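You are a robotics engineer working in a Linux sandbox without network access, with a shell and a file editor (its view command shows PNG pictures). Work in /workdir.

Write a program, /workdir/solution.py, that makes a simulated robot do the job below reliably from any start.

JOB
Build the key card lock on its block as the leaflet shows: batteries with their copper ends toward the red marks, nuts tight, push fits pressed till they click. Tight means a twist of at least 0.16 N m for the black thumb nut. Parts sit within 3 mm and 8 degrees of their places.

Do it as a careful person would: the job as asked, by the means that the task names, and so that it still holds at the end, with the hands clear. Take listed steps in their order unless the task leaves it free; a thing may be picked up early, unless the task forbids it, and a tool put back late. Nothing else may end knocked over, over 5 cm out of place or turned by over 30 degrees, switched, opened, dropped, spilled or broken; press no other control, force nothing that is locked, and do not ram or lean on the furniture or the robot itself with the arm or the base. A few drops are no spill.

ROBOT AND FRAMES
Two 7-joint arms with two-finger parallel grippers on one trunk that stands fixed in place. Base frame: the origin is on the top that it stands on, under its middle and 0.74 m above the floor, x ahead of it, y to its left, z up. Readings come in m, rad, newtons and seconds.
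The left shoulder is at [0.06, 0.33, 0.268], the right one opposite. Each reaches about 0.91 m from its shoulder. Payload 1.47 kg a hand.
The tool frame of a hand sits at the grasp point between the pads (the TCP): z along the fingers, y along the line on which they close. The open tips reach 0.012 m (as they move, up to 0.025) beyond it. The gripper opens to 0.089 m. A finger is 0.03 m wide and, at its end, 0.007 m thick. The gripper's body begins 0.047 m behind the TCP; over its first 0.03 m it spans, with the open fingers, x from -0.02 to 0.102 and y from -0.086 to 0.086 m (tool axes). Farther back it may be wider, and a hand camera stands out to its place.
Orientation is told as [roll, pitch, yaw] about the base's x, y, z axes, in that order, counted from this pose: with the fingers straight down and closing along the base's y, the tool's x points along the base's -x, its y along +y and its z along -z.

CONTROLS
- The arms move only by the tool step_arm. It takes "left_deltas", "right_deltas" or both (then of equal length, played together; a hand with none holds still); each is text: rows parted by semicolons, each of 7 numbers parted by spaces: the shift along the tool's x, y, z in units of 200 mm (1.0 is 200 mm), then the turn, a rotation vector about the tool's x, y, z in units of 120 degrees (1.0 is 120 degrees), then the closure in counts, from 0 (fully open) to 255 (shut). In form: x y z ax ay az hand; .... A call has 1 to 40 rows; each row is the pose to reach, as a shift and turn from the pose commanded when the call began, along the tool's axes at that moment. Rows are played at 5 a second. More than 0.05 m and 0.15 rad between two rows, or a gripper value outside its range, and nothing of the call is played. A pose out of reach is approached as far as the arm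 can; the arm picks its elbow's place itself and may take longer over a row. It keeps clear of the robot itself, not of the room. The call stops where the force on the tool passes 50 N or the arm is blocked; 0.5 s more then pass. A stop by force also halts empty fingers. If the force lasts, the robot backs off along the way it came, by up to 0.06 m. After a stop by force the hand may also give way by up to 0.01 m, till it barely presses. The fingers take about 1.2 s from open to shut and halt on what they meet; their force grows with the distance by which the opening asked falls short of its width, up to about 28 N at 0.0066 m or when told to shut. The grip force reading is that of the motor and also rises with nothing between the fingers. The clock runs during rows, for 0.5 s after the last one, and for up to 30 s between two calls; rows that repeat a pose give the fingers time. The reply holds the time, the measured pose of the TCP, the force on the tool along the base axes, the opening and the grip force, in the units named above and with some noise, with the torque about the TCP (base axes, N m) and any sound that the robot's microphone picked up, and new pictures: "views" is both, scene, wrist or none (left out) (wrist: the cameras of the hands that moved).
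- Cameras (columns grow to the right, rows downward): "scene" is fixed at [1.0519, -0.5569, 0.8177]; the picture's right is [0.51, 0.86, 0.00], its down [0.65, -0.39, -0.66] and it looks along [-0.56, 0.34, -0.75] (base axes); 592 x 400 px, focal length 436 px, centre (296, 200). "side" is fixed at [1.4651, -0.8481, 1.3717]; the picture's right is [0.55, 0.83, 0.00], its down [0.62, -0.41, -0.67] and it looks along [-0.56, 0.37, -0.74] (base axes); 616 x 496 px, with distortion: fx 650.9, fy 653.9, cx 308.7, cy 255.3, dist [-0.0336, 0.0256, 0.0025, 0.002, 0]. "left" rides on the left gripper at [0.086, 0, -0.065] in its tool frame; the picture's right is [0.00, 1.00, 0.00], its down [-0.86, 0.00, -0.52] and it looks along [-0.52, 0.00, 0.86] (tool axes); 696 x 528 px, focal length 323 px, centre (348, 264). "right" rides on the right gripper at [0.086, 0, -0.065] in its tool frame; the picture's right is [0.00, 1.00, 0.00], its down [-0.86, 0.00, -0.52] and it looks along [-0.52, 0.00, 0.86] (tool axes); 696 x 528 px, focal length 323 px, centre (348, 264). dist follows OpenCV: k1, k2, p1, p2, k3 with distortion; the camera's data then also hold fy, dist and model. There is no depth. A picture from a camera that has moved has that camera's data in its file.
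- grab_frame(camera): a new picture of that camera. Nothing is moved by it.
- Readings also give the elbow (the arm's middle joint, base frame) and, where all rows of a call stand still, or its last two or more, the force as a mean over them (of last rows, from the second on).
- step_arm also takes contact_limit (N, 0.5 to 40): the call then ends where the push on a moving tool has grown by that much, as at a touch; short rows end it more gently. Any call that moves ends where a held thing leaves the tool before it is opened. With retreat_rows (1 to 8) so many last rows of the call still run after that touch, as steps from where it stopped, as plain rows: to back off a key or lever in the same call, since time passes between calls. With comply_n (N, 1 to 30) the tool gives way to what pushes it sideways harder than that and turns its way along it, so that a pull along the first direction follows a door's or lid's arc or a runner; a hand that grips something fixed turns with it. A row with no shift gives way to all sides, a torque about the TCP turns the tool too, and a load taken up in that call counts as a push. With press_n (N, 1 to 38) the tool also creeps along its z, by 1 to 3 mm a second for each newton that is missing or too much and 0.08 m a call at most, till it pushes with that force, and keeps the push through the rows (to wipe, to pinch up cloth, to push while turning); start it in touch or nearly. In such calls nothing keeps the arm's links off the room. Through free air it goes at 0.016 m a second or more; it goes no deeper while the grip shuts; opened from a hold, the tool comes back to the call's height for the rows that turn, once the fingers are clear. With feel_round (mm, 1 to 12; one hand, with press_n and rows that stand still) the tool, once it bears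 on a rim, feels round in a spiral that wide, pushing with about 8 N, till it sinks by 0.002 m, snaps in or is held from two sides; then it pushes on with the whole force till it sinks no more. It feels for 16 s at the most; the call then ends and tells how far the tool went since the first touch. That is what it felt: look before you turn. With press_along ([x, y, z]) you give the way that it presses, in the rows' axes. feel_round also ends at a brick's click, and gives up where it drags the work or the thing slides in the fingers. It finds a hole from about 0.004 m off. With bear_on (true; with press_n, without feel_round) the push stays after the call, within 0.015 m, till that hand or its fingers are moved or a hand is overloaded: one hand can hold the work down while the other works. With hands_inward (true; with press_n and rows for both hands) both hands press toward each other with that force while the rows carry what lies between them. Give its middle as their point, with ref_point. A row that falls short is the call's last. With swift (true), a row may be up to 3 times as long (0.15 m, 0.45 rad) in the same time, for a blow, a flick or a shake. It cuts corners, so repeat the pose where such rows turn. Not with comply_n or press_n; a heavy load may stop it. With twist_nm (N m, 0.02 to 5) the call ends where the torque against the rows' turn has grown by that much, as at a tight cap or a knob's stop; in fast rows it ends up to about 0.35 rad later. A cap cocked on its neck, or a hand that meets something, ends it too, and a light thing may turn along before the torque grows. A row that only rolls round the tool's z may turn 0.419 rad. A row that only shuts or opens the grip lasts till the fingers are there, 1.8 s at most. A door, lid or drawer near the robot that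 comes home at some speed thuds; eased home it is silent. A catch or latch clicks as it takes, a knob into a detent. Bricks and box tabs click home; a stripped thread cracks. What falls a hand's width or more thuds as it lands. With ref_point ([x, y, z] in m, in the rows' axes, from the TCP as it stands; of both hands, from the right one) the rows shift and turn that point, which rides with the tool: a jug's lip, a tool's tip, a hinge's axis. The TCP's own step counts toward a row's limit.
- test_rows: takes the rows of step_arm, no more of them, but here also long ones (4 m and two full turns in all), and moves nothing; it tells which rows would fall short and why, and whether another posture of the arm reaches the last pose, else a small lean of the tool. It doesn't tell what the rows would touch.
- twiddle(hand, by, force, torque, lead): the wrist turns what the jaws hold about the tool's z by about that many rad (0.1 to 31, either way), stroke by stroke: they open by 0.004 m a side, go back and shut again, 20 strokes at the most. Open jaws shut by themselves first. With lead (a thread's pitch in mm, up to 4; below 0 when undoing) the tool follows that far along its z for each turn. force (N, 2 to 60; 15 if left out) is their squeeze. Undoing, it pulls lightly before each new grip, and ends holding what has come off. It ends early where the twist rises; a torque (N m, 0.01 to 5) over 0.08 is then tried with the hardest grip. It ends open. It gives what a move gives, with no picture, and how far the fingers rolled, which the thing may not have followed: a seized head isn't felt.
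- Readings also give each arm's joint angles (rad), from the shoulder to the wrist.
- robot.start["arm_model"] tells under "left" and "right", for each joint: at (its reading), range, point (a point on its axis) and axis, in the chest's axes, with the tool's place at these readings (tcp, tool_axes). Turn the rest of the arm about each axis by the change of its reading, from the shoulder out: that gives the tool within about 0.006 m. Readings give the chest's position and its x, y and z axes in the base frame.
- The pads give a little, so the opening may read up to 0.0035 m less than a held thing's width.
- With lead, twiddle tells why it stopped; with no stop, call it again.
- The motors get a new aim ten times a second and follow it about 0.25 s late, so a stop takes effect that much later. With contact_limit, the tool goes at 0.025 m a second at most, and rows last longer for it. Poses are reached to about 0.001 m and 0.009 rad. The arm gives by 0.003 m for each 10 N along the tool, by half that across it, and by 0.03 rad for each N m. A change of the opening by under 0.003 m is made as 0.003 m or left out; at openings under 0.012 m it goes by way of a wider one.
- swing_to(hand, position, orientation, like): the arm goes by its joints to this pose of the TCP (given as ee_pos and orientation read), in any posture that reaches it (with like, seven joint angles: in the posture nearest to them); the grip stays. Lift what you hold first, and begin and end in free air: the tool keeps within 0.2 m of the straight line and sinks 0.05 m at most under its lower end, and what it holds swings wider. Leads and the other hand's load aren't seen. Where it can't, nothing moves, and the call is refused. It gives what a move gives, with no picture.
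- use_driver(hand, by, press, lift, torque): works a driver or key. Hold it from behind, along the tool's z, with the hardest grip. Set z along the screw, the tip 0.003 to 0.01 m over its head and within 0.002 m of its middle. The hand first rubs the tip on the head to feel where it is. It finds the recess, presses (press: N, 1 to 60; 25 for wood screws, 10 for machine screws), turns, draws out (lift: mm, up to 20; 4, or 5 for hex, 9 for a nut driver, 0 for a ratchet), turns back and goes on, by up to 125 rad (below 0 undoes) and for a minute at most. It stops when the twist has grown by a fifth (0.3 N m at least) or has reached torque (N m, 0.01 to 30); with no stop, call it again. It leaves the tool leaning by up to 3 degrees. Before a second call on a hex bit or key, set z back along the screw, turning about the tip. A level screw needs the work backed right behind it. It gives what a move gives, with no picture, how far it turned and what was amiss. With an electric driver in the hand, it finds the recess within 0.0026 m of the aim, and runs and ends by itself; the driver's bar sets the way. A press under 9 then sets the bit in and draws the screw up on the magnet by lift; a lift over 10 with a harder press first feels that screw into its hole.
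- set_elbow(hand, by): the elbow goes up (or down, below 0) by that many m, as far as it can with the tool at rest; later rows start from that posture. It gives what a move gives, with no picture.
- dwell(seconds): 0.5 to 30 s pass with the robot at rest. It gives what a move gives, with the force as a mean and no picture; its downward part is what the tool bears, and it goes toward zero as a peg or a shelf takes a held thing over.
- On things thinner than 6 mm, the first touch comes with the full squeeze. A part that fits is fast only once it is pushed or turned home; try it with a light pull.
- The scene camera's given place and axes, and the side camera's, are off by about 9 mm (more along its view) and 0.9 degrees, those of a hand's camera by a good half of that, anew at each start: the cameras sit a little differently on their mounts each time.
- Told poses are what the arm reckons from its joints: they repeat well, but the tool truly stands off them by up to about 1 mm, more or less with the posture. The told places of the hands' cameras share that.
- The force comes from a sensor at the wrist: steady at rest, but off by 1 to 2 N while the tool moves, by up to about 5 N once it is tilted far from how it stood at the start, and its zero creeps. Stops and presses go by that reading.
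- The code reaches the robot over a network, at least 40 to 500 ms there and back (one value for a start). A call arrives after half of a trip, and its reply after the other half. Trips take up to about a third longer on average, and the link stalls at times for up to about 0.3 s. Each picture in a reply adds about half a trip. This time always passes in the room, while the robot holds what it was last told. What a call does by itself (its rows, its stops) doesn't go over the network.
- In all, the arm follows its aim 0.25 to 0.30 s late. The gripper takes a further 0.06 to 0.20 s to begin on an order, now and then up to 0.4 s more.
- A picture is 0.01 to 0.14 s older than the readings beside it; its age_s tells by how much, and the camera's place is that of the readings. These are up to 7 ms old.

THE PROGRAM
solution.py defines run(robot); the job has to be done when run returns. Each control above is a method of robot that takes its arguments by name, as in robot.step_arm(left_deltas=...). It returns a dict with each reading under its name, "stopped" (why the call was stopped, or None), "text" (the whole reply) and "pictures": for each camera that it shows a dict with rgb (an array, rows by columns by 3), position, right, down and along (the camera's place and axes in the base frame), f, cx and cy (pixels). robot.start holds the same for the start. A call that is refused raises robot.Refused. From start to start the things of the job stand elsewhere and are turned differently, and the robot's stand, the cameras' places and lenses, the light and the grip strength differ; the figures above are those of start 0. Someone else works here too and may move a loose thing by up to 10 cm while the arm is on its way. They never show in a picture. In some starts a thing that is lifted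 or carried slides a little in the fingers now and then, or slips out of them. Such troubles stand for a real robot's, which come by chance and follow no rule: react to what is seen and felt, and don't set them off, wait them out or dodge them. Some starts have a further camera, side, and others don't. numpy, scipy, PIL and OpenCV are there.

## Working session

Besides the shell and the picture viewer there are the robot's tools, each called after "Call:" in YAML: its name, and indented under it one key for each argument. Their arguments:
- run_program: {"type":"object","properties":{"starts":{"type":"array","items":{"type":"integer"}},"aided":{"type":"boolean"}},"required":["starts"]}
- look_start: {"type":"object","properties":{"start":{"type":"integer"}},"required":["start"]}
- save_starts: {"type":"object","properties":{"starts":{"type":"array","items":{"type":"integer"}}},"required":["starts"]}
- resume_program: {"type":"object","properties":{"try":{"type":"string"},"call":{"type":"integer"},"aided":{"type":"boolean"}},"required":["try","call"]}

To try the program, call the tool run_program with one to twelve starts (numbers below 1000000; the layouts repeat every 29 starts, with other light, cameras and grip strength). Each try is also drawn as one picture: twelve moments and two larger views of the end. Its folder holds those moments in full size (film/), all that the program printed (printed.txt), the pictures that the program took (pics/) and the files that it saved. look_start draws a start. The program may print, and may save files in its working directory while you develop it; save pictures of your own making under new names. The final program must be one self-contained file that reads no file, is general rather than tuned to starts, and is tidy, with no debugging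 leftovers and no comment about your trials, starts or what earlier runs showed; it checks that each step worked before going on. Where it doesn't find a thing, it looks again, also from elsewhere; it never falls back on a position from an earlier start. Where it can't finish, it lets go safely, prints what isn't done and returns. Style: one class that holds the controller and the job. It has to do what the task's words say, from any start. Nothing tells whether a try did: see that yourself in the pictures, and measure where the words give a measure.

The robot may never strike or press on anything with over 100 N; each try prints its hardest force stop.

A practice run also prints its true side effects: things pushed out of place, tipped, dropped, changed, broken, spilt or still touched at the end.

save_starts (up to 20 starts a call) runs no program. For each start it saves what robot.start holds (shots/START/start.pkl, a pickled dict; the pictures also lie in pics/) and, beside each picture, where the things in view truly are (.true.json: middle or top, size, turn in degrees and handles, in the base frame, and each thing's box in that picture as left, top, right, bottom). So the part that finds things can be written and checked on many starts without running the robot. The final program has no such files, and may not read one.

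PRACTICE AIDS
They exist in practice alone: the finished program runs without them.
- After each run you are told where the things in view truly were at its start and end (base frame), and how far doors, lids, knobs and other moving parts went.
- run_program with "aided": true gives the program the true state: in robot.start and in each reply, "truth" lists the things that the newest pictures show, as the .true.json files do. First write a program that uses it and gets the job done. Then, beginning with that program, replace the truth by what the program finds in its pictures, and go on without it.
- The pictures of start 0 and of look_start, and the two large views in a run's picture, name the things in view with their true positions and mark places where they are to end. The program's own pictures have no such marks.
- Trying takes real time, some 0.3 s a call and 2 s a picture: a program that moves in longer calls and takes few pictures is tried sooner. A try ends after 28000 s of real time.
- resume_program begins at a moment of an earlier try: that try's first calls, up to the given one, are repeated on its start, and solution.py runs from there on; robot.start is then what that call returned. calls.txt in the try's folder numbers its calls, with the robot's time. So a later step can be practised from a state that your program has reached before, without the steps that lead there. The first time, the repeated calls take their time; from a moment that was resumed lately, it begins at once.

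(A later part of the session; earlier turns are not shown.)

```bash
cd /workdir; cat dev/xdev.py; cat /tmp/x1.py /tmp/x2.py; cat dev/sec.sh dev/build.sh
```

```text
# ================================================================ dev only
import pickle, os, time, functools
np.set_printoptions(precision=2, suppress=True, linewidth=200)
TRUE_NAMES = {'battery holder': 'holder', 'lock battery': 'battery', 'card reader module': 'reader', 'clutch motor': 'motor',
              'brass follower': 'follower', 'square spindle': 'spindle', 'lock cover': 'cover', 'black thumb nut': 'nut',
              'privacy turn': 'turn', 'lever handle': 'lever'}
LOG = open('dev.txt', 'a', buffering=1)


def log(*a):
    print(*a, file=LOG)


class Spy:
    def __init__(s, robot, count=0):
        s.robot, s.count, s.start, s.truth = robot, count, robot.start, robot.start.get('truth')
        s.Refused = robot.Refused

    def __getattr__(s, name):
        def call(**kw):
            try: r = getattr(s.robot, name)(**kw)
            except s.Refused as e:
                log('    REFUSED', name, e, str(kw)[:300]); raise
            s.count += 1
            if r.get('truth'): s.truth = r['truth']
            open('log.txt', 'a').write(f'#### {s.count} {name} {str(kw)[-330:]}\n' + r['text'] + '\n')
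            extra = [l for l in r['text'].split('\n') if l and not l.startswith(('left_', 'right_', 'chest', 'time_s', 'left joints', 'right joints', 'stops so far'))]
            if name != 'grab_frame' and extra:
                log(f'    [{s.count} {name}]', ' | '.join(extra).replace("the force on the tool changed by as much as was asked; the commanded pose now lies on the row's line, as far along as the tool got", 'TOUCH')[:420])
            return r
        return call


def things_of(truth):
    return truth['things'] if isinstance(truth, dict) else (truth or [])


def true_frame(t, shape):
    f = flat(*t['centre'], t['yaw'] * DEG) @ pose(-shape.centre)
    f[2, 3] = MAT_TOP
    return f


def show(frame, ref=np.eye(4)):
    d = inv(ref) @ frame
    return '(%.2f %.2f %.2f | %.2f %.2f %.2f)' % (*d[:3, 3] / MM, *rotvec(d) / DEG)


def shape_name(shape):
    return 'block' if shape is BLOCK else next((k for k, v in SHAPES.items() if v is shape), None) or next(('rest_' + k for k, v in RESTS.items() if v is shape), 'other')


DEV, DONE = SimpleNamespace(d=None), set()
plain_fit = fit


def fit(views, shape, frame, others=(), sigmas=ON_TABLE, about=None, windows=(4, 2.5, 1.5, 1)):
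    found = plain_fit(views, shape, frame, others, sigmas, about, windows)
    d = DEV.d
    import sys
    who = sys._getframe(1).f_code.co_name
    if who == 'judge': return found
    log(f'    {d.robot.count} {who} {shape_name(shape)} moved', show(found.frame, frame), 'share %.2f' % found.share, 'at', show(found.frame, d.block) if d.block is not None and shape is not BLOCK else show(found.frame))
    return found


class Dev(LockBuilder):
    def __init__(s, robot, state=None):
        DEV.d = s
        if state:
            vars(s).update(pickle.load(open(state, 'rb')))
            s.robot = Spy(robot, s.count)
            for p in s.parts: p.shape, p.kind = SHAPES[p.name], KINDS[p.name]
            s.rests = [(RESTS[n], f) for n, f in s.rests]
            return
        super().__init__(Spy(robot))

    def from_truth(s):
        for t in things_of(s.robot.start['truth']):
            if t['name'] == 'lock test block':
                s.block = true_frame(t, BLOCK)
            elif t['name'] in TRUE_NAMES:
                n = TRUE_NAMES[t['name']]
                f = true_frame(t, SHAPES[n])
                s.parts.append(SimpleNamespace(name=n, shape=SHAPES[n], kind=KINDS[n], frame=f, seat=None, score=1))
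                if n in RESTS: s.rests.append((RESTS[n], f))

    def look(s):
        import sys
        v = super().look(); who = sys._getframe(1).f_code.co_name
        bare = lambda p: {k: x for k, x in vars(p).items() if k not in ('shape', 'kind')}
        rec = dict(who=who, call=s.robot.count, hand=s.hand, camera=v.camera, told=v.told, f=v.f, centre=v.centre, tool=s.tool(), width=float(s.reading('gripper_width')),
                   block=s.block, truth=s.robot.truth, parts=[bare(p) for p in s.parts], held=s.held and bare(s.held), rests=[(shape_name(a)[5:], f) for a, f in s.rests], time=s.reply['time_s'])
        pickle.dump(rec, open('views.pkl', 'ab'))
        cv2.imwrite(f'v{s.robot.count:03d}.png', np.clip(v.rgb, 0, 255).astype(np.uint8)[:, :, ::-1])
        if s.held: s.tell(s.held, 'HELD ' + who, s.tool())
        return v

    def audit(s):
        """true things that no believed part stands for"""
        for t in things_of(s.robot.truth):
            n = TRUE_NAMES.get(t['name'])
            if n and s.block is not None and not any(p.name == n and np.linalg.norm(np.array(t['centre']) - apply(p.frame, p.shape.centre)) < 0.006 for p in s.parts):
                log('    UNKNOWN', n, apply(inv(s.block), t['centre']) / MM, 'yaw %.0f' % (wrap(t['yaw'] * DEG - yaw_of(s.block)) / DEG), 'tilt', t['tilt'], 'size', t['size'])

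    def survey(s, attempt=0):
        t = time.process_time(); super().survey(attempt)
        s.robot.grab_frame(camera='scene')
        import resource
        log('SURVEY', attempt, '%.0f s cpu' % (time.process_time() - t), resource.getrusage(resource.RUSAGE_SELF).ru_maxrss // 1000, 'MB', ' '.join('%s%.2f' % (p.name[:3], p.score) for p in s.loose())); s.audit()
        for p in s.loose():
            if attempt == 0 or not hasattr(p, 'told'): log('    found', p.name, show(p.frame, s.block)); p.told = 1

    def mount(s, name, seat):
        s.checkpoint(f'{s.robot.count}_{name}')
        try:
            return super().mount(name, seat)
        except RuntimeError as e:
            log('TROUBLE', e, 'at call', s.robot.count, 'tool', show(s.tool(), s.block), 'q', s.reading('joint angles'))
            s.robot.grab_frame(camera='scene'); s.audit(); s.look(); s.audit()
            raise

    def complete(s, name, seat):
        for attempt in (1, 2, 3):
            try: return s.mount(name, seat)
            except RuntimeError as e:
                try:
                    s.let_go(); s.closeups(); s.survey(attempt)
                except RuntimeError as e: log('RECOVERY failed', e)
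                if not s.loose(name): break
        log('SKIP', name)

    def closeups(s):
        for t in list(things_of(s.robot.truth)):
            n = TRUE_NAMES.get(t['name'])
            if n and not any(p.name == n and np.linalg.norm(np.array(t['centre']) - apply(p.frame, p.shape.centre)) < 0.006 for p in s.parts) and tuple(np.round(t['centre'], 2)) not in DONE:
                DONE.add(tuple(np.round(t['centre'], 2))); log('CLOSEUPS', n, s.robot.count)
                for a in (0, 2.1, 4.2): s.look_at(np.array(t['centre']), 0.18, 0.125, (0.6 * np.cos(a), 0.6 * np.sin(a), 0))

    def still_there(s, part):
        view, others = s.look(), s.things(part)
        read_colours([view], others, s.block)
        match = judge([view], part.shape, part.frame, others, 0.004, 6 * DEG)
        log('    STILL', part.name, 'share %.2f score %.2f' % (match.share, match.score), show(match.frame, part.frame)); s.tell(part, 'BEFORE', s.tool())
        return any(TRUE_NAMES.get(t['name']) == part.name and np.linalg.norm(np.array(t['centre']) - apply(part.frame, part.shape.centre)) < 0.005 for t in things_of(s.robot.truth))

    def measure_loose(s, part):
        f = part.frame; r = super().measure_loose(part)
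        log('    loose moved', show(part.frame, f), r); s.tell(part); return r

    def checkpoint(s, name):
        s.count = s.robot.count
        st = {k: v for k, v in vars(s).items() if k != 'robot'}
        st['rests'] = [(shape_name(a)[5:], f) for a, f in s.rests]
        pickle.dump(st, open(f'cp_{name}.pkl', 'wb'))
        log(f'CHECKPOINT {name} call {s.count}')

    def tell(s, part, label='TRUE', axes=None):
        axes = s.block if axes is None else axes
        for t in things_of(s.robot.truth):
            if TRUE_NAMES.get(t['name']) == part.name and np.linalg.norm(np.array(t['centre']) - apply(part.frame, part.shape.centre)) < 0.016 + 0.03 * (part.name not in ('battery',)):
                log('   ', label, part.name, 'off by', ((t['centre'] - apply(part.frame, part.shape.centre)) @ axes[:3, :3] / MM).round(1), 'yaw %.0f' % (wrap(t['yaw'] * DEG - yaw_of(part.frame)) / DEG), 'tilt', t['tilt'])

    def where(s, label):
        p = s.held
        at = show(p.frame, s.seat_now(p)) if p else 'tip ' + str(apply(inv(s.block) @ s.tool(), (0, 0, tip_reach(0))) / MM)
        log('   ', label, at, 'F', s.reading('force'), 'M', s.reading('moment'), 'w %.1f' % (s.reading('gripper_width') / MM))

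    def plan(s, part, *a, **k):
        t = time.time(); p = super().plan(part, *a, **k)
        if p: log(f'PLAN {part.name} {p.hand} cost {p.cost:.2f} lean {slant((part.frame @ p.grasp)[:3, 2]) / DEG:.0f}/{slant((p.place @ p.grasp)[:3, 2]) / DEG:.0f} x-axis', (inv(s.block) @ p.place @ p.grasp)[:3, 0], 'tip', apply(p.grasp, (0, 0, tip_reach(p.grip.width))) / MM, '%.1f s' % (time.time() - t), 'at %.0f s' % s.reply['time_s'])
        else: log('PLAN none', part.name)
        return p

    def press(s, force, **k):
        r = super().press(force, **k); s.where(f'press {force}'); return r

    def move(s, target, step=0.03, **k):
        r = super().move(target, step, **k)
        if not r: s.where('touch')
        return r

    def take(s, part, plan):
        super().take(part, plan); log('    taken w %.1f' % (s.reading('gripper_width') / MM), s.reading('grip_force'), 'q', s.reading('joint angles')); s.look()

    def measure_seated(s, part):
        r = super().measure_seated(part); s.tell(part); return r

    def calibrate_camera(s):
        super().calibrate_camera(); log('CAL', s.hand, show(s.arm.correction), 'block', show(s.block))

def run(robot):
    import traceback
    try:
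        d = Dev(robot); d.run(); log('END', d.reply['time_s'])
    except Exception:
        log(traceback.format_exc()); print('EXC')

def slot():
    for k in range(100):
        try: os.mkdir(f'/tmp/slots/{k}'); return k
        except FileExistsError: pass

class X(Dev):
    def touch(s, part, x, y, top, limit=3):
        a = np.array([x, y, 0]) * MM
        s.play([raised(s.arm.aim, max(0.001, top - s.height(part)))] * 2 + [s.over(part, top, a)] * 2)
        LockBuilder.move(s, s.over(part, -0.003, a), 0.002, contact_limit=limit)
        d = inv(s.block) @ part.frame; g = inv(s.block) @ s.seat_now(part)
        return (apply(d, part.shape.centre) - apply(g, part.shape.centre)) / MM

    def scan(s, part, top, span=2.0, step=0.5):
        global log
        old, log = log, lambda *a: None
        out = []
        for ax in (0, 1):
            r = [s.touch(part, *(np.eye(2)[ax] * u), top) for u in np.arange(-span, span + .01, step)]
            out.append('SCAN %s %s: ' % (part.name, 'xy'[ax]) + ' '.join('%.1f,%.1f>%.1f' % tuple(t) for t in r))
        log = old
        for o in out: log(o)
        s.look()

    def feel(s, part, x, y, top, **k):
        log('FEEL from', s.touch(part, x, y, top))
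        down = (-s.arm.aim[2, :3]).round(4).tolist(); t = s.reply['time_s']
        try: s.play([s.arm.aim] * 5, press_n=8, press_along=down, feel_round=4, **k)
        except s.robot.Refused: return
        s.where('felt %.1f s' % (s.reply['time_s'] - t)); s.look(); s.ease()

    def ease(s):
        target = raised(s.tool(), 0.3 * MM)
        angles = Rotation.from_matrix(target[:3, :3] @ DOWN).as_euler('xyz'); t = s.reply['time_s']
        try: s.note(s.robot.swing_to(hand=s.hand, position=target[:3, 3].tolist(), orientation=angles.tolist(), like=s.reading('joint angles').tolist()))
        except s.robot.Refused: s.press(1)
        s.where('eased %.1f s' % (s.reply['time_s'] - t))

    def push_home(s):
        for force in (12, 21, 30, 38):
            if not s.clicked: s.press(force)
        s.ease()

    def insert(s, part):
        top = {'cover': 0.013}.get(part.name, part.kind.entry + 0.002)
        if part.name == 'cover': s.move(s.over(part, top), 0.004, contact_limit=3); top = max(top, s.height(part) + 0.002)
        if part.name in s.scans:
            s.scans.remove(part.name)
            s.scan(part, top)
            if part.name != 'battery':
                s.feel(part, 2, 1, top); s.feel(part, -1, -2, top)
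        super().insert(part)

def run(robot):
    import traceback
    try:
        k = slot(); d = X(robot); d.clear_the_view(); d.from_truth()
        d.use(min(HANDS, key=lambda hand: np.linalg.norm(d.block[:3, 3] - d.arms[hand].points[0])))
        names = [['holder', 'battery', 'battery', 'reader'], ['reader', 'motor', 'follower', 'spindle'], ['cover', 'turn', 'nut']][k % 3]
        d.scans = list(names)
        for i, name in enumerate(names):
            if name == 'nut': d.screw_down = lambda part: True
            try: d.mount(name, KINDS[name].seats[names[:i].count(name)])
            except RuntimeError: d.let_go()
        log('END', d.reply['time_s'])
    except Exception:
        log(traceback.format_exc()); print('EXC')
# sec.sh RUN part starts...
r=$1; p=$2; shift; shift
for s in "$@"; do echo "== $s"; awk -v p="_$p " '/^CHECKPOINT/{f=index($0,p)} f' /workdir/runs/${r}_start$s/dev.txt | grep -v "^CHECKP\|STILL\|BEFORE\|loose moved\|TOUCH\|found \|UNKNOWN" | sed 's/ M \[[^]]*\]//; s/  */ /g' | cut -c1-170; done
cd /workdir/dev; F="s1_geo.py s2_kit.py s3_vision.py s3b_find.py s4_arm.py s5_job.py"; cat $F "$@" > ../solution.py; cat $F > sol.py; python -c "import ast;ast.parse(open('../solution.py').read())"
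```

```bash
cd /workdir; for s in 34 51 31; do echo "== $s"; grep "^SCAN \(motor\|follower\|spindle\)" runs/022_start$s/dev.txt; done; for s in 30 55 36; do echo "== $s"; grep "^SCAN" runs/022_start$s/dev.txt; done
```

```text
== 34
SCAN motor x: -1.3,0.2>2.7 -1.4,-0.0>3.0 -0.9,-0.1>0.9 -0.6,0.1>0.9 -0.3,0.0>2.6 -0.1,0.0>2.7 2.0,0.2>4.5 1.1,-0.0>3.7 2.1,-0.3>4.7
SCAN motor y: 0.3,-0.9>2.9 -0.7,-0.5>1.9 0.5,-1.4>3.2 -0.4,-0.4>2.5 0.0,0.2>2.9 -0.1,0.0>2.6 -0.3,0.3>0.8 0.7,1.1>3.0 -0.1,2.1>4.3
SCAN follower x: -0.8,0.2>0.3 -1.6,-0.0>3.8 -0.6,-0.0>0.0 -0.4,0.1>-0.2 0.2,0.2>-0.2 0.2,0.2>2.7 1.5,-0.4>3.5 1.7,-0.1>3.5 2.0,-0.0>3.4
SCAN follower y: 0.3,-0.9>3.5 -0.4,-2.4>7.0 -0.2,-0.6>3.0 -0.2,-0.4>2.5 -0.1,-0.1>-0.3 0.2,0.6>2.3 0.2,0.8>2.8 -0.0,0.9>2.9 0.3,2.9>6.8
SCAN spindle x: -1.1,0.4>12.1 -0.8,-0.1>12.1 -1.3,-0.7>11.9 -0.5,-0.1>0.8 0.7,0.1>0.6 0.6,0.1>11.8 1.5,0.3>0.6 1.3,0.1>11.8 1.5,-0.1>11.8
SCAN spindle y: 0.8,-0.9>11.9 -0.1,-2.4>13.8 -0.4,-0.4>0.9 0.2,-0.3>0.7 0.4,-0.0>0.6 0.1,0.5>0.6 0.3,1.0>0.8 0.3,1.4>0.8 0.3,1.4>0.5
== 51
SCAN motor x: -2.2,-0.0>5.8 -0.9,0.0>5.0 -1.1,0.3>5.1 0.0,-0.4>3.9 -0.6,0.4>4.4 0.5,0.1>2.1 0.7,0.1>2.3 0.9,-0.3>2.2 1.9,-0.3>4.7
SCAN motor y: -0.1,-1.3>4.6 0.5,-0.7>2.2 0.3,-0.7>3.8 -0.2,-1.1>4.3 0.1,-0.2>2.1 0.2,-0.1>2.1 -0.8,0.8>4.5 -0.3,2.3>5.7 0.1,1.4>5.0
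SCAN follower x: -2.4,-0.1>3.7 -1.0,-0.0>3.6 -0.9,0.3>3.4 0.3,-0.5>2.2 -0.7,0.1>3.0 1.1,-0.1>-0.2 0.6,0.1>-0.4 1.2,-0.5>-0.6 2.1,0.4>3.3
SCAN follower y: 0.2,-1.2>2.9 0.3,-1.0>2.5 0.3,-1.1>2.5 0.0,-0.5>-0.5 0.3,-0.1>-0.8 -0.1,0.4>2.8 0.2,0.9>5.3 -0.0,2.3>4.6 0.1,1.9>4.6
SCAN spindle x: -1.8,0.2>12.6 -1.4,-0.4>12.5 -1.2,0.1>12.5 -0.4,0.4>12.5 -0.0,-0.6>12.3 0.7,0.7>11.7 1.2,-0.2>11.5 2.1,-0.0>10.8 2.0,-0.1>10.6
SCAN spindle y: 0.3,-2.2>12.3 -0.3,-1.6>12.3 -0.2,-0.6>12.3 -0.4,-0.5>12.4 1.1,-0.3>11.7 -0.6,0.3>12.3 -0.1,1.2>12.4 0.0,1.5>12.4 0.3,1.9>12.4
== 31
SCAN motor x: -0.6,0.1>0.9 -1.9,-0.3>3.6 -0.8,0.1>0.7 -0.3,-0.6>0.9 -0.1,-0.2>0.6 0.1,0.2>0.8 0.8,0.3>3.2 1.7,-0.3>4.2 2.7,0.4>4.6
SCAN motor y: -0.6,-0.5>0.9 0.8,-2.7>4.4 -0.2,-0.4>0.7 -0.4,-0.4>0.9 -0.1,-0.4>0.6 -0.3,0.2>2.6 0.6,1.0>3.1 -0.2,0.3>2.2 0.3,2.3>4.3
SCAN follower x: -2.0,0.4>4.6 -1.2,-0.2>4.1 -0.3,-0.0>1.5 0.1,-0.0>0.4 0.5,0.2>0.2 0.8,-0.1>2.9 0.7,0.0>3.0 1.9,0.3>3.9 1.5,-0.2>3.9
SCAN follower y: 0.4,-1.9>7.2 0.1,-0.6>2.3 0.2,-0.5>2.8 0.3,-0.6>0.4 0.7,0.4>0.2 0.0,0.3>0.2 0.1,0.4>0.1 -0.2,2.4>7.0 0.0,0.4>3.2
SCAN spindle x: -2.1,-0.2>-0.5 -1.0,0.7>-0.4 -0.8,-0.4>-0.4 -0.6,-0.1>-0.8 -0.5,-0.1>10.1 0.5,-0.1>11.6 0.4,-0.4>11.1 2.1,0.6>12.5 2.5,-0.4>12.4
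SCAN spindle y: -0.1,-1.1>11.3 0.0,-0.9>11.0 0.0,-1.0>11.3 0.3,-1.3>11.3 -0.6,-0.3>10.1 0.1,0.8>11.0 -0.2,0.7>10.5 0.1,1.3>10.8 -0.1,1.9>11.2
== 30
SCAN cover x: -1.3,0.1>12.0 -1.5,-0.5>12.3 -0.8,0.3>0.1 -0.5,0.2>0.2 0.7,0.4>0.2 0.4,0.2>0.3 0.8,-0.1>13.1 1.4,0.2>13.6 2.6,-0.2>14.0
SCAN cover y: -0.2,-1.1>2.5 0.3,-1.2>12.9 0.0,-1.1>10.2 -0.2,-0.7>0.3 0.3,0.1>0.1 0.5,0.4>-0.0 -0.1,0.8>0.1 -0.6,0.7>2.8 0.6,3.0>14.0
SCAN turn x: -0.9,0.1>6.7 -2.2,0.1>7.9 -0.3,0.2>3.0 -0.1,0.2>0.8 -0.3,0.3>0.8 0.3,-0.2>6.4 0.8,-0.2>6.5 1.7,0.4>7.4 1.5,-0.2>7.5
SCAN turn y: 0.4,-1.3>7.0 0.6,-2.3>8.0 -0.3,-0.0>0.9 -0.2,-0.3>5.8 0.2,-0.1>0.7 -0.1,0.5>0.7 -0.4,1.3>7.1 -0.0,0.7>6.3 0.6,3.1>8.1
== 55
SCAN cover x: -1.6,-0.6>11.5 -1.0,0.1>0.2 -0.4,0.3>0.1 -0.3,-0.3>0.2 0.2,0.1>0.1 0.5,-0.5>11.4 0.6,0.4>12.9 2.0,-0.3>14.1 2.4,0.2>14.5
SCAN cover y: -0.0,-1.2>13.1 0.4,-2.6>14.0 0.5,-1.0>0.3 0.2,-0.6>5.3 0.3,0.1>5.5 -0.2,0.3>5.4 -0.5,0.7>5.5 0.8,0.9>11.7 -0.3,1.1>13.3
SCAN turn x: -0.9,0.1>6.9 -0.8,-0.3>7.3 -0.8,0.2>7.2 -0.1,0.1>5.8 0.4,0.3>1.1 0.5,0.2>1.0 0.6,-0.2>6.1 1.4,0.1>7.3 2.4,-0.5>8.0
SCAN turn y: 0.1,-0.5>6.0 -0.0,-1.3>7.2 -0.3,-0.3>6.0 0.2,-0.8>6.2 0.6,-0.2>1.0 0.2,0.3>1.3 -0.0,0.4>6.7 0.0,0.4>6.8 -0.1,2.8>8.3
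== 36
SCAN turn x: -2.0,0.2>8.7 0.1,-0.1>6.3 -2.8,-0.2>8.8 0.1,-0.1>2.8 -0.0,0.2>1.3 0.7,0.1>1.6 0.6,-0.2>6.3 1.7,0.0>7.4 2.4,-0.3>8.0
SCAN turn y: -0.2,-1.2>7.2 0.1,-1.0>7.2 0.2,-1.2>7.2 0.1,-0.7>6.2 0.5,-0.4>1.2 -0.2,0.1>6.8 0.2,0.9>7.6 -0.2,2.3>8.6 -0.2,1.2>7.7
```

```bash
cd /workdir; for p in motor follower spindle; do sh dev/sec.sh 022 $p 51 | grep -v "^SCAN\|HELD\|measure_block"; done; sh dev/sec.sh 022 cover 30 55 | grep -v "^SCAN\|measure_block"
```

```text
== 51
PLAN motor left cost 0.47 lean 0/0 x-axis [-1. 0. -0.] tip [0. 0. 6.75] 0.0 s at 197 s
 TRUE motor off by [-0. -0.8 0.3] yaw 1 tilt 0
 taken w 31.9 28.5 q [ 0.16 0.43 -0.03 1.99 0.02 0.73 1.05]
 108 measure_held motor moved (1.80 0.00 0.00 | 0.00 -0.06 0.00) share 0.23 at (59.28 -0.37 59.95 | 0.38 -0.18 -0.30)
FEEL from [1.76 0.85 4.37]
 [150 step_arm] the left tool went since the first touch: [0.0005, 0.0009, -0.0019] | stopped in row 5 (left hand): it sank and bears again, or is held from two sides; th
 felt 8.4 s (0.83 -0.60 2.17 | 0.30 0.13 -0.27) F [-0.4 0. 1. ] w 31.9
 eased 1.7 s (0.76 -0.72 2.17 | 0.30 0.13 -0.27) F [-0.5 -0.2 0.7] w 31.9
FEEL from [-0.58 -1.36 4.27]
 [155 step_arm] the left tool went since the first touch: [-0.0015, -0.0009, -0.0024] | stopped in row 5 (left hand): it sank and bears again, or is held from two sides; 
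 felt 8.3 s (0.49 0.22 2.07 | -0.10 0.01 1.51) F [-1. 0.2 0.6] w 31.9
 eased 1.8 s (0.59 0.24 2.07 | -0.10 0.01 1.39) F [-0.5 0.6 0.4] w 31.9
 touch (0.47 0.28 2.07 | -0.16 0.01 1.11) F [-0.9 0.6 0.5] w 31.9
 press 12 (0.30 0.27 1.96 | -0.05 0.53 1.11) F [-1. 1.6 11.9] w 31.9
 press 21 (0.27 0.27 1.86 | 0.01 0.41 0.99) F [-1.6 0.8 20.1] w 31.9
 [161 step_arm] heard: snap
 press 30 (0.21 -0.31 0.46 | 0.01 0.81 0.99) F [-1.5 1.3 30.2] w 31.9
 eased 1.3 s (0.21 -0.31 0.56 | 0.01 0.81 0.99) F [-0.4 0.2 0.6] w 31.9
 166 measure_seated motor moved (-0.39 -0.09 0.00 | 0.00 0.00 0.76) share 0.54 at (56.61 -0.09 43.20 | 0.00 0.00 0.76)
 TRUE motor off by [ 0.6 0. -0. ] yaw 0 tilt 0
== 51
PLAN follower left cost 1.96 lean 8/7 x-axis [-0.99 -0. -0.13] tip [11.49 0. 6.47] 0.2 s at 330 s
 TRUE follower off by [ 0.5 -0. 0.5] yaw -0 tilt 0
 taken w 26.1 27.5 q [ 0.66 -0.4 0.02 2.96 0.03 0.72 0.04]
 180 measure_held follower moved (0.45 0.00 0.06 | -0.00 0.24 0.00) share 0.60 at (98.07 0.78 63.53 | 0.12 0.46 -0.11)
FEEL from [1.23 0.62 3.05]
 [222 step_arm] the left tool went since the first touch: [-0.0011, 0.0001, -0.0038] | stopped in row 5 (left hand): it sank and bears again, or is held from two sides; t
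 felt 9.3 s (0.61 0.05 -1.58 | -0.03 2.20 0.96) F [0.1 0.8 0.7] w 26.1
 eased 1.7 s (0.66 -0.14 -1.08 | -0.03 2.20 0.96) F [ 0.4 0.6 -0.9] w 26.1
FEEL from [-1.25 -1.49 2.78]
 [227 step_arm] the left tool went since the first touch: [-0.0042, -0.0007, -0.004] | stopped in row 5 (left hand): it sank and bears again, or is held from two sides; t
 felt 9.6 s (0.79 -0.21 -1.42 | -0.69 1.92 -0.49) F [-0.3 0.3 0.5] w 26.1
 eased 1.9 s (1.12 -0.09 -0.74 | -0.80 1.80 -0.51) F [-0.1 0.6 -0.9] w 26.1
 touch (-0.07 -0.25 -1.53 | -0.18 1.17 -0.03) F [-1.6 1. 0.6] w 26.1
 234 measure_seated follower moved (-0.38 0.11 0.00 | -0.00 0.00 0.75) share 0.69 at (98.62 0.11 43.20 | -0.00 0.00 0.75)
 TRUE follower off by [ 1.4 -0.1 0. ] yaw -1 tilt 0
== 51
PLAN spindle left cost 0.63 lean 8/8 x-axis [-0.99 0. -0.13] tip [ 2.49 0. 29.73] 0.3 s at 463 s
 TRUE spindle off by [ 0.3 0. -0.1] yaw -0 tilt 0
 taken w 8.1 27.7 q [ 0.32 -0.54 0. 2.96 0.01 0.85 0.04]
 248 measure_held spindle moved (1.34 0.00 0.13 | 0.00 -0.54 0.00) share 0.50 at (99.92 0.57 68.98 | 0.12 -0.76 0.84)
FEEL from [ 1.52 0.67 11.14]
 [290 step_arm] the left tool went since the first touch: [-0.001, 0.0011, -0.0119] | stopped in row 5 (left hand): it sank and bears again, or is held from two sides; th
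 felt 3.4 s (2.93 -0.03 -0.85 | -0.10 -0.16 0.04) F [-0.4 1. 0.7] w 8.1
 eased 1.9 s (2.80 0.04 -0.85 | -0.10 -0.16 0.04) F [-0.5 0.7 0.3] w 8.1
FEEL from [-1.01 -1.68 12.35]
 [295 step_arm] the left tool went since the first touch: [-0.0052, 0.0015, -0.013] | stopped in row 5 (left hand): it sank and bears again, or is held from two sides; th
 felt 7.5 s (3.85 -1.15 -0.75 | 0.52 -0.10 -0.11) F [-0.5 0.5 0.6] w 8.1
 eased 1.9 s (3.63 -1.10 -0.65 | 0.52 -0.10 -0.11) F [-0.5 0.8 0. ] w 8.1
 touch (2.34 -0.05 -0.64 | 0.41 -0.28 -0.13) F [-0.6 0.8 -0.1] w 8.1
 302 measure_seated spindle moved (-0.10 0.02 0.00 | 0.00 -0.00 -0.57) share 0.87 at (98.52 0.13 43.20 | -0.00 0.00 0.18)
 TRUE spindle off by [ 0.6 -0.2 -0.8] yaw 1 tilt 0
END 582.5
== 30
PLAN cover right cost 0.00 lean 0/0 x-axis [ 1. 0. -0.] tip [-0. 0. 11.] 0.1 s at 37 s
 TRUE cover off by [ 0.6 0. -0.3] yaw -0 tilt 0
 taken w 58.1 27.7 q [ 0.25 0.34 -0.01 2.13 0. 0.67 0.07]
 HELD take cover off by [ 0.1 -0. 0.7] yaw -1 tilt 0
 HELD line_up cover off by [ 0.5 0.8 -0. ] yaw -0 tilt 0
 34 measure_held cover moved (-0.15 -0.00 -0.00 | -0.00 -0.06 0.04) share 0.72 at (-0.24 -110.14 107.70 | -0.00 -0.00 -0.25)
 HELD scan cover off by [0.7 0.5 0.1] yaw -0 tilt 0
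FEEL from [ 1.89 1.55 14.08]
 [77 step_arm] the right tool went since the first touch: [-0.0021, -0.0014, -0.0141] | stopped in row 5 (right hand): it sank and bears again, or is held from two sides;
 felt 4.5 s (0.63 0.62 -0.12 | 0.02 -0.35 0.13) F [ 0.1 0.1 -3.1] w 58.1
 HELD feel cover off by [ 0.4 0.1 -0. ] yaw -0 tilt 0
 eased 1.8 s (0.74 0.77 -0.12 | 0.13 -0.35 0.13) F [ 0. 0.1 -2.8] w 58.1
FEEL from [-1.25 -1.33 7.48]
 [82 step_arm] the right tool went since the first touch: [0.0034, 0.0009, -0.0032]
 felt 17.9 s (3.00 -0.75 -3.32 | 0.13 0.05 -0.67) F [2.3 1.1 0.9] w 58.1
 HELD feel cover off by [-2.4 0.7 -3.2] yaw 0 tilt 0
 eased 1.9 s (2.55 -0.98 -3.32 | 0.13 0.05 -0.67) F [ 1.2 1.2 -1.5] w 58.1
 touch (0.89 -0.07 -3.02 | 0.02 0.05 -0.27) F [ 1.9 0.8 -4.1] w 58.1
 89 measure_seated cover moved (-1.66 0.94 -0.00 | 0.00 -0.00 0.10) share 0.75 at (-1.66 0.94 40.00 | 0.00 0.00 0.10)
 TRUE cover off by [ 0.4 -0.5 -0.6] yaw -0 tilt 0
== 55
PLAN cover right cost 0.00 lean 0/0 x-axis [ 1. 0. -0.] tip [-0. 0. 11.] 0.0 s at 37 s
 TRUE cover off by [ 0.3 0.8 -0.3] yaw -0 tilt 0
 taken w 58.0 27.6 q [-0.04 0.46 -0.01 1.94 0. 0.75 0.07]
 HELD take cover off by [ 0.4 -0.4 1. ] yaw -0 tilt 0
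 HELD line_up cover off by [ 0.6 -0.4 0.4] yaw 0 tilt 0
 34 measure_held cover moved (-0.02 -0.00 -0.00 | -0.00 -0.09 0.02) share 0.70 at (0.88 -110.52 108.10 | 0.17 -0.21 -0.37)
 HELD scan cover off by [-0.9 -1. 5.4] yaw -0 tilt 1
FEEL from [ 1.62 1.25 14.19]
 [77 step_arm] the right tool went since the first touch: [-0.0027, 0.0, -0.002]
 felt 18.5 s (-0.91 1.05 3.09 | 0.13 -0.56 -0.20) F [-2.8 -3.1 6.5] w 58.0
 HELD feel cover off by [-1.2 -1. 3.2] yaw -0 tilt 0
 eased 2.0 s (-0.85 1.06 2.99 | 0.13 -0.50 -0.20) F [ 1.2 -1.3 0.7] w 58.0
FEEL from [-1.23 -1.11 13.99]
 [82 step_arm] the right tool went since the first touch: [-0.0007, 0.0011, -0.0081] | stopped in row 5 (right hand): it sank and bears again, or is held from two sides; 
 felt 5.7 s (-0.74 -0.30 2.70 | -0.09 -0.96 0.03) F [ 3. -0.3 -2.2] w 58.0
 HELD feel cover off by [-1.1 -1.3 2.8] yaw -0 tilt 0
 eased 1.9 s (-0.65 0.01 2.90 | -0.10 -1.02 -0.09) F [-0.1 0. -2.4] w 58.0
 touch (-0.89 -0.19 2.69 | -0.10 -0.56 -0.09) F [ 0.2 -0.3 -2.9] w 58.0
 89 measure_seated cover moved (-1.80 0.03 0.00 | -0.00 0.00 -0.08) share 0.77 at (-1.80 0.03 40.00 | -0.00 -0.00 -0.08)
 TRUE cover off by [-0.2 0.9 -0.2] yaw -0 tilt 0
```

```bash
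cd /workdir
for d in runs/021_* runs/022_*; do echo "== $d"; grep "^TROUBLE\|^SKIP\|^CLOSEUPS\|^END\|^RECOV" $d/dev.txt | sed 's/ tool (.*//' | cut -c1-90 | tr '\n' ';' | cut -c1-600; echo; grep UNKNOWN $d/dev.txt | awk '!s[$2]++' | sed 's/  */ /g' | cut -c1-120; done
```

```text
== runs/021_start1
TROUBLE the battery has been moved at call 79;CLOSEUPS battery 83;CLOSEUPS lever 95;TROUBLE the spindle is not where it was at call 349;CLOSEUPS spindle 353;TROUBLE the spindle cannot be gripped where it lies at call 390;TROUBLE the spindle is not where it was at call 419;SKIP spindle;TROUBLE the lever did not come fast at call 587;CLOSEUPS lever 591;TROUBLE the lever is not where it was at call 632;TROUBLE the lever is not where it was at call 661;SKIP lever;END 1396.8;

 UNKNOWN lever [320.19 -84.3 21. ] yaw -0 tilt 0 size [0.024, 0.122, 0.042]
 UNKNOWN battery [-213.58 -30.86 6.71] yaw 180 tilt 21 size [0.05, 0.014, 0.014]
 UNKNOWN spindle [ 245.7 -115.78 24.94] yaw -0 tilt 0 size [0.017, 0.017, 0.051]
== runs/021_start2
TROUBLE the fingers met something beside the holder at call 52;CLOSEUPS holder 56;CLOSEUPS lever 68;TROUBLE the reader did not come fast at call 274;CLOSEUPS spindle 278;SKIP reader;TROUBLE the spindle is not to be seen at call 361;CLOSEUPS reader 365;TROUBLE the spindle cannot be gripped where it lies at call 402;END 1230.2;

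 UNKNOWN lever [319.79 -83.48 21. ] yaw 0 tilt 0 size [0.024, 0.122, 0.042]
 UNKNOWN holder [-325.25 -200.89 8. ] yaw 6 tilt 0 size [0.118, 0.039, 0.016]
 UNKNOWN spindle [ 244.95 -115.15 25. ] yaw 0 tilt 0 size [0.017, 0.017, 0.051]
 UNKNOWN reader [ 8.46 -0.83 56.13] yaw 1 tilt 9 size [0.036, 0.042, 0.019]
== runs/021_start20
TROUBLE the motor has been moved at call 222;CLOSEUPS motor 226;END 1107.7;

 UNKNOWN motor [ -37.02 -179.58 8.61] yaw 65 tilt 0 size [0.016, 0.032, 0.018]
== runs/021_start22
TROUBLE the holder has been moved at call 56;CLOSEUPS holder 60;TROUBLE the nut did not come fast at call 390;TROUBLE the nut keeps catching on its seat at call 509;CLOSEUPS nut 518;TROUBLE the nut keeps catching on its seat at call 641;SKIP nut;END 1395.1;

 UNKNOWN holder [-226.79 -194.87 12. ] yaw 4 tilt 4 size [0.118, 0.039, 0.016]
 UNKNOWN nut [-149.47 -1.08 80.91] yaw -120 tilt 0 size [0.022, 0.022, 0.014]
== runs/021_start24
TROUBLE the follower is not where it was at call 240;CLOSEUPS follower 244;TROUBLE the spindle is not to be seen at call 302;CLOSEUPS spindle 306;SKIP spindle;TROUBLE the nut is not where it was at call 396;CLOSEUPS nut 400;

 UNKNOWN follower [240.29 -28.42 7.1 ] yaw -20 tilt 0 size [0.037, 0.026, 0.013]
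 UNKNOWN spindle [ 244.94 -114.51 25.09] yaw 0 tilt 0 size [0.017, 0.017, 0.051]
 UNKNOWN nut [ 3.61 -210.62 6.97] yaw 37 tilt 0 size [0.022, 0.022, 0.014]
== runs/021_start26
TROUBLE the reader did not come fast at call 215;SKIP reader;TROUBLE the spindle is not where it was at call 298;CLOSEUPS spindle 302;CLOSEUPS reader 314;END 1105.6;

 UNKNOWN reader [ 9.71 -0.2 57.05] yaw 0 tilt 13 size [0.036, 0.042, 0.019]
 UNKNOWN spindle [ 247.07 -115.12 24.97] yaw -1 tilt 0 size [0.017, 0.017, 0.051]
== runs/021_start4
TROUBLE the battery has been moved at call 130;CLOSEUPS battery 134;TROUBLE the cover keeps catching on its seat at call 449;TROUBLE the cover is not where it was at call 486;CLOSEUPS cover 490;END 1231.3;

 UNKNOWN battery [-241.69 -29.43 6.91] yaw 1 tilt 30 size [0.05, 0.014, 0.014]
 UNKNOWN cover [ 1.23 -116.86 17.12] yaw -1 tilt 0 size [0.324, 0.058, 0.034]
== runs/021_start5
TROUBLE the reader did not come fast at call 234;SKIP reader;TROUBLE the motor slipped out at call 274;CLOSEUPS spindle 278;CLOSEUPS reader 290;CLOSEUPS motor 302;TROUBLE the spindle is not to be seen at call 385;TROUBLE the spindle is not where it was at call 418;TROUBLE the spindle is not where it was at call 447;SKIP spindle;

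 UNKNOWN spindle [ 245.85 -114.83 24.95] yaw -0 tilt 0 size [0.017, 0.017, 0.051]
 UNKNOWN reader [ 9.62 0.2 55.88] yaw -0 tilt 11 size [0.036, 0.042, 0.019]
 UNKNOWN motor [ -61.26 -199.25 8.76] yaw 70 tilt 0 size [0.016, 0.032, 0.018]
== runs/021_start6
TROUBLE the holder is not to be seen at call 46;CLOSEUPS spindle 50;CLOSEUPS cover 62;CLOSEUPS holder 74;CLOSEUPS reader 86;CLOSEUPS motor 98;CLOSEUPS nut 110;CLOSEUPS nut 122;CLOSEUPS lever 134;CLOSEUPS turn 146;SKIP holder;TROUBLE the arm did not arrive at call 197;TROUBLE the arm did not arrive at call 244;TROUBLE the battery slipped out at call 290;CLOSEUPS battery 294;SKIP battery;TROUBLE the battery cannot be gripped where it lies at call 331;TROUBLE the battery cannot be gripped where it lies at call 360;TROUBLE the battery cannot be gripped where it lies at call 385;SKIP battery;TROUBL

 UNKNOWN spindle [-201.94 113.92 25. ] yaw -179 tilt 0 size [0.017, 0.017, 0.051]
 UNKNOWN cover [ 43.29 118.91 17. ] yaw -179 tilt 0 size [0.324, 0.058, 0.034]
 UNKNOWN holder [327.53 158.93 8. ] yaw -175 tilt 0 size [0.118, 0.039, 0.016]
 UNKNOWN reader [181. 203.37 11. ] yaw -179 tilt 0 size [0.036, 0.042, 0.019]
 UNKNOWN motor [102.61 201.78 9. ] yaw -109 tilt 0 size [0.016, 0.032, 0.018]
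 UNKNOWN nut [ 17.03 201.32 7. ] yaw -179 tilt 0 size [0.022, 0.022, 0.014]
 UNKNOWN lever [-276.66 82.55 21. ] yaw -179 tilt 0 size [0.024, 0.122, 0.042]
 UNKNOWN turn [-112.84 200.45 12. ] yaw -149 tilt 0 size [0.026, 0.025, 0.023]
 UNKNOWN battery [-18.27 -35.77 47. ] yaw -164 tilt 159 size [0.05, 0.014, 0.014]
== runs/021_start7
TROUBLE the battery did not come fast at call 173;TROUBLE the battery keeps catching on its seat at call 291;CLOSEUPS battery 299;CLOSEUPS battery 311;TROUBLE the battery has been moved at call 351;SKIP battery;TROUBLE the follower is not where it was at call 464;CLOSEUPS follower 468;TROUBLE the follower is not where it was at call 509;TROUBLE the spindle is not where it was at call 559;CLOSEUPS spindle 563;SKIP spindle;TROUBLE the nut did not come fast at call 652;CLOSEUPS battery 656;TROUBLE the nut keeps catching on its seat at call 783;CLOSEUPS nut 792;TROUBLE the nut keeps catching on it

 UNKNOWN battery [-112.69 7.18 60.72] yaw 6 tilt 49 size [0.05, 0.014, 0.014]
 UNKNOWN follower [240.2 -28.37 6.45] yaw -20 tilt 0 size [0.037, 0.026, 0.013]
 UNKNOWN spindle [ 245.88 -115.27 24.91] yaw -0 tilt 0 size [0.017, 0.017, 0.051]
 UNKNOWN nut [-148.99 -0.65 83.15] yaw -103 tilt 0 size [0.022, 0.022, 0.014]
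 UNKNOWN lever [320.77 -83.76 21.09] yaw -0 tilt 0 size [0.024, 0.122, 0.042]
== runs/021_start9
TROUBLE the battery did not come fast at call 159;CLOSEUPS cover 163;CLOSEUPS holder 178;CLOSEUPS battery 190;CLOSEUPS battery 202;CLOSEUPS battery 214;CLOSEUPS battery 226;CLOSEUPS reader 238;CLOSEUPS motor 250;CLOSEUPS nut 262;CLOSEUPS nut 274;CLOSEUPS turn 286;TROUBLE the battery is not where it was at call 327;CLOSEUPS spindle 331;TROUBLE the battery cannot be gripped where it lies at call 364;SKIP battery;TROUBLE the battery keeps catching on its seat at call 482;TROUBLE the battery keeps catching on its seat at call 604;TROUBLE the battery keeps catching on its seat at call 722;SKIP batt

 UNKNOWN cover [ -2.56 -110.02 16.72] yaw -1 tilt 0 size [0.324, 0.058, 0.034]
 UNKNOWN holder [-77.7 8.37 50.77] yaw -1 tilt 0 size [0.118, 0.039, 0.016]
 UNKNOWN battery [-329.66 -18.78 6.91] yaw -1 tilt 1 size [0.05, 0.014, 0.014]
 UNKNOWN reader [-201.54 -194.35 6.83] yaw 3 tilt 13 size [0.036, 0.042, 0.019]
 UNKNOWN motor [ -63.43 -189.93 8.75] yaw 65 tilt 0 size [0.016, 0.032, 0.018]
 UNKNOWN nut [ 21.23 -193.26 6.7 ] yaw -1 tilt 0 size [0.022, 0.022, 0.014]
 UNKNOWN turn [ 151.26 -195.24 11.63] yaw 29 tilt 0 size [0.026, 0.025, 0.023]
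 UNKNOWN spindle [ 242.89 -111.29 24.58] yaw -1 tilt 0 size [0.017, 0.017, 0.051]
== runs/022_start30

== runs/022_start31
END 486.3;

== runs/022_start33
END 581.0;

== runs/022_start34
TROUBLE the reader did not come fast at call 101;END 579.7;

== runs/022_start36
TROUBLE the cover has been moved at call 31;

 UNKNOWN cover [ 61.25 -123.69 17. ] yaw -0 tilt 0 size [0.324, 0.058, 0.034]
== runs/022_start38
TROUBLE the reader did not come fast at call 348;END 564.6;

== runs/022_start49
END 592.5;

== runs/022_start51
END 582.5;

== runs/022_start55
```

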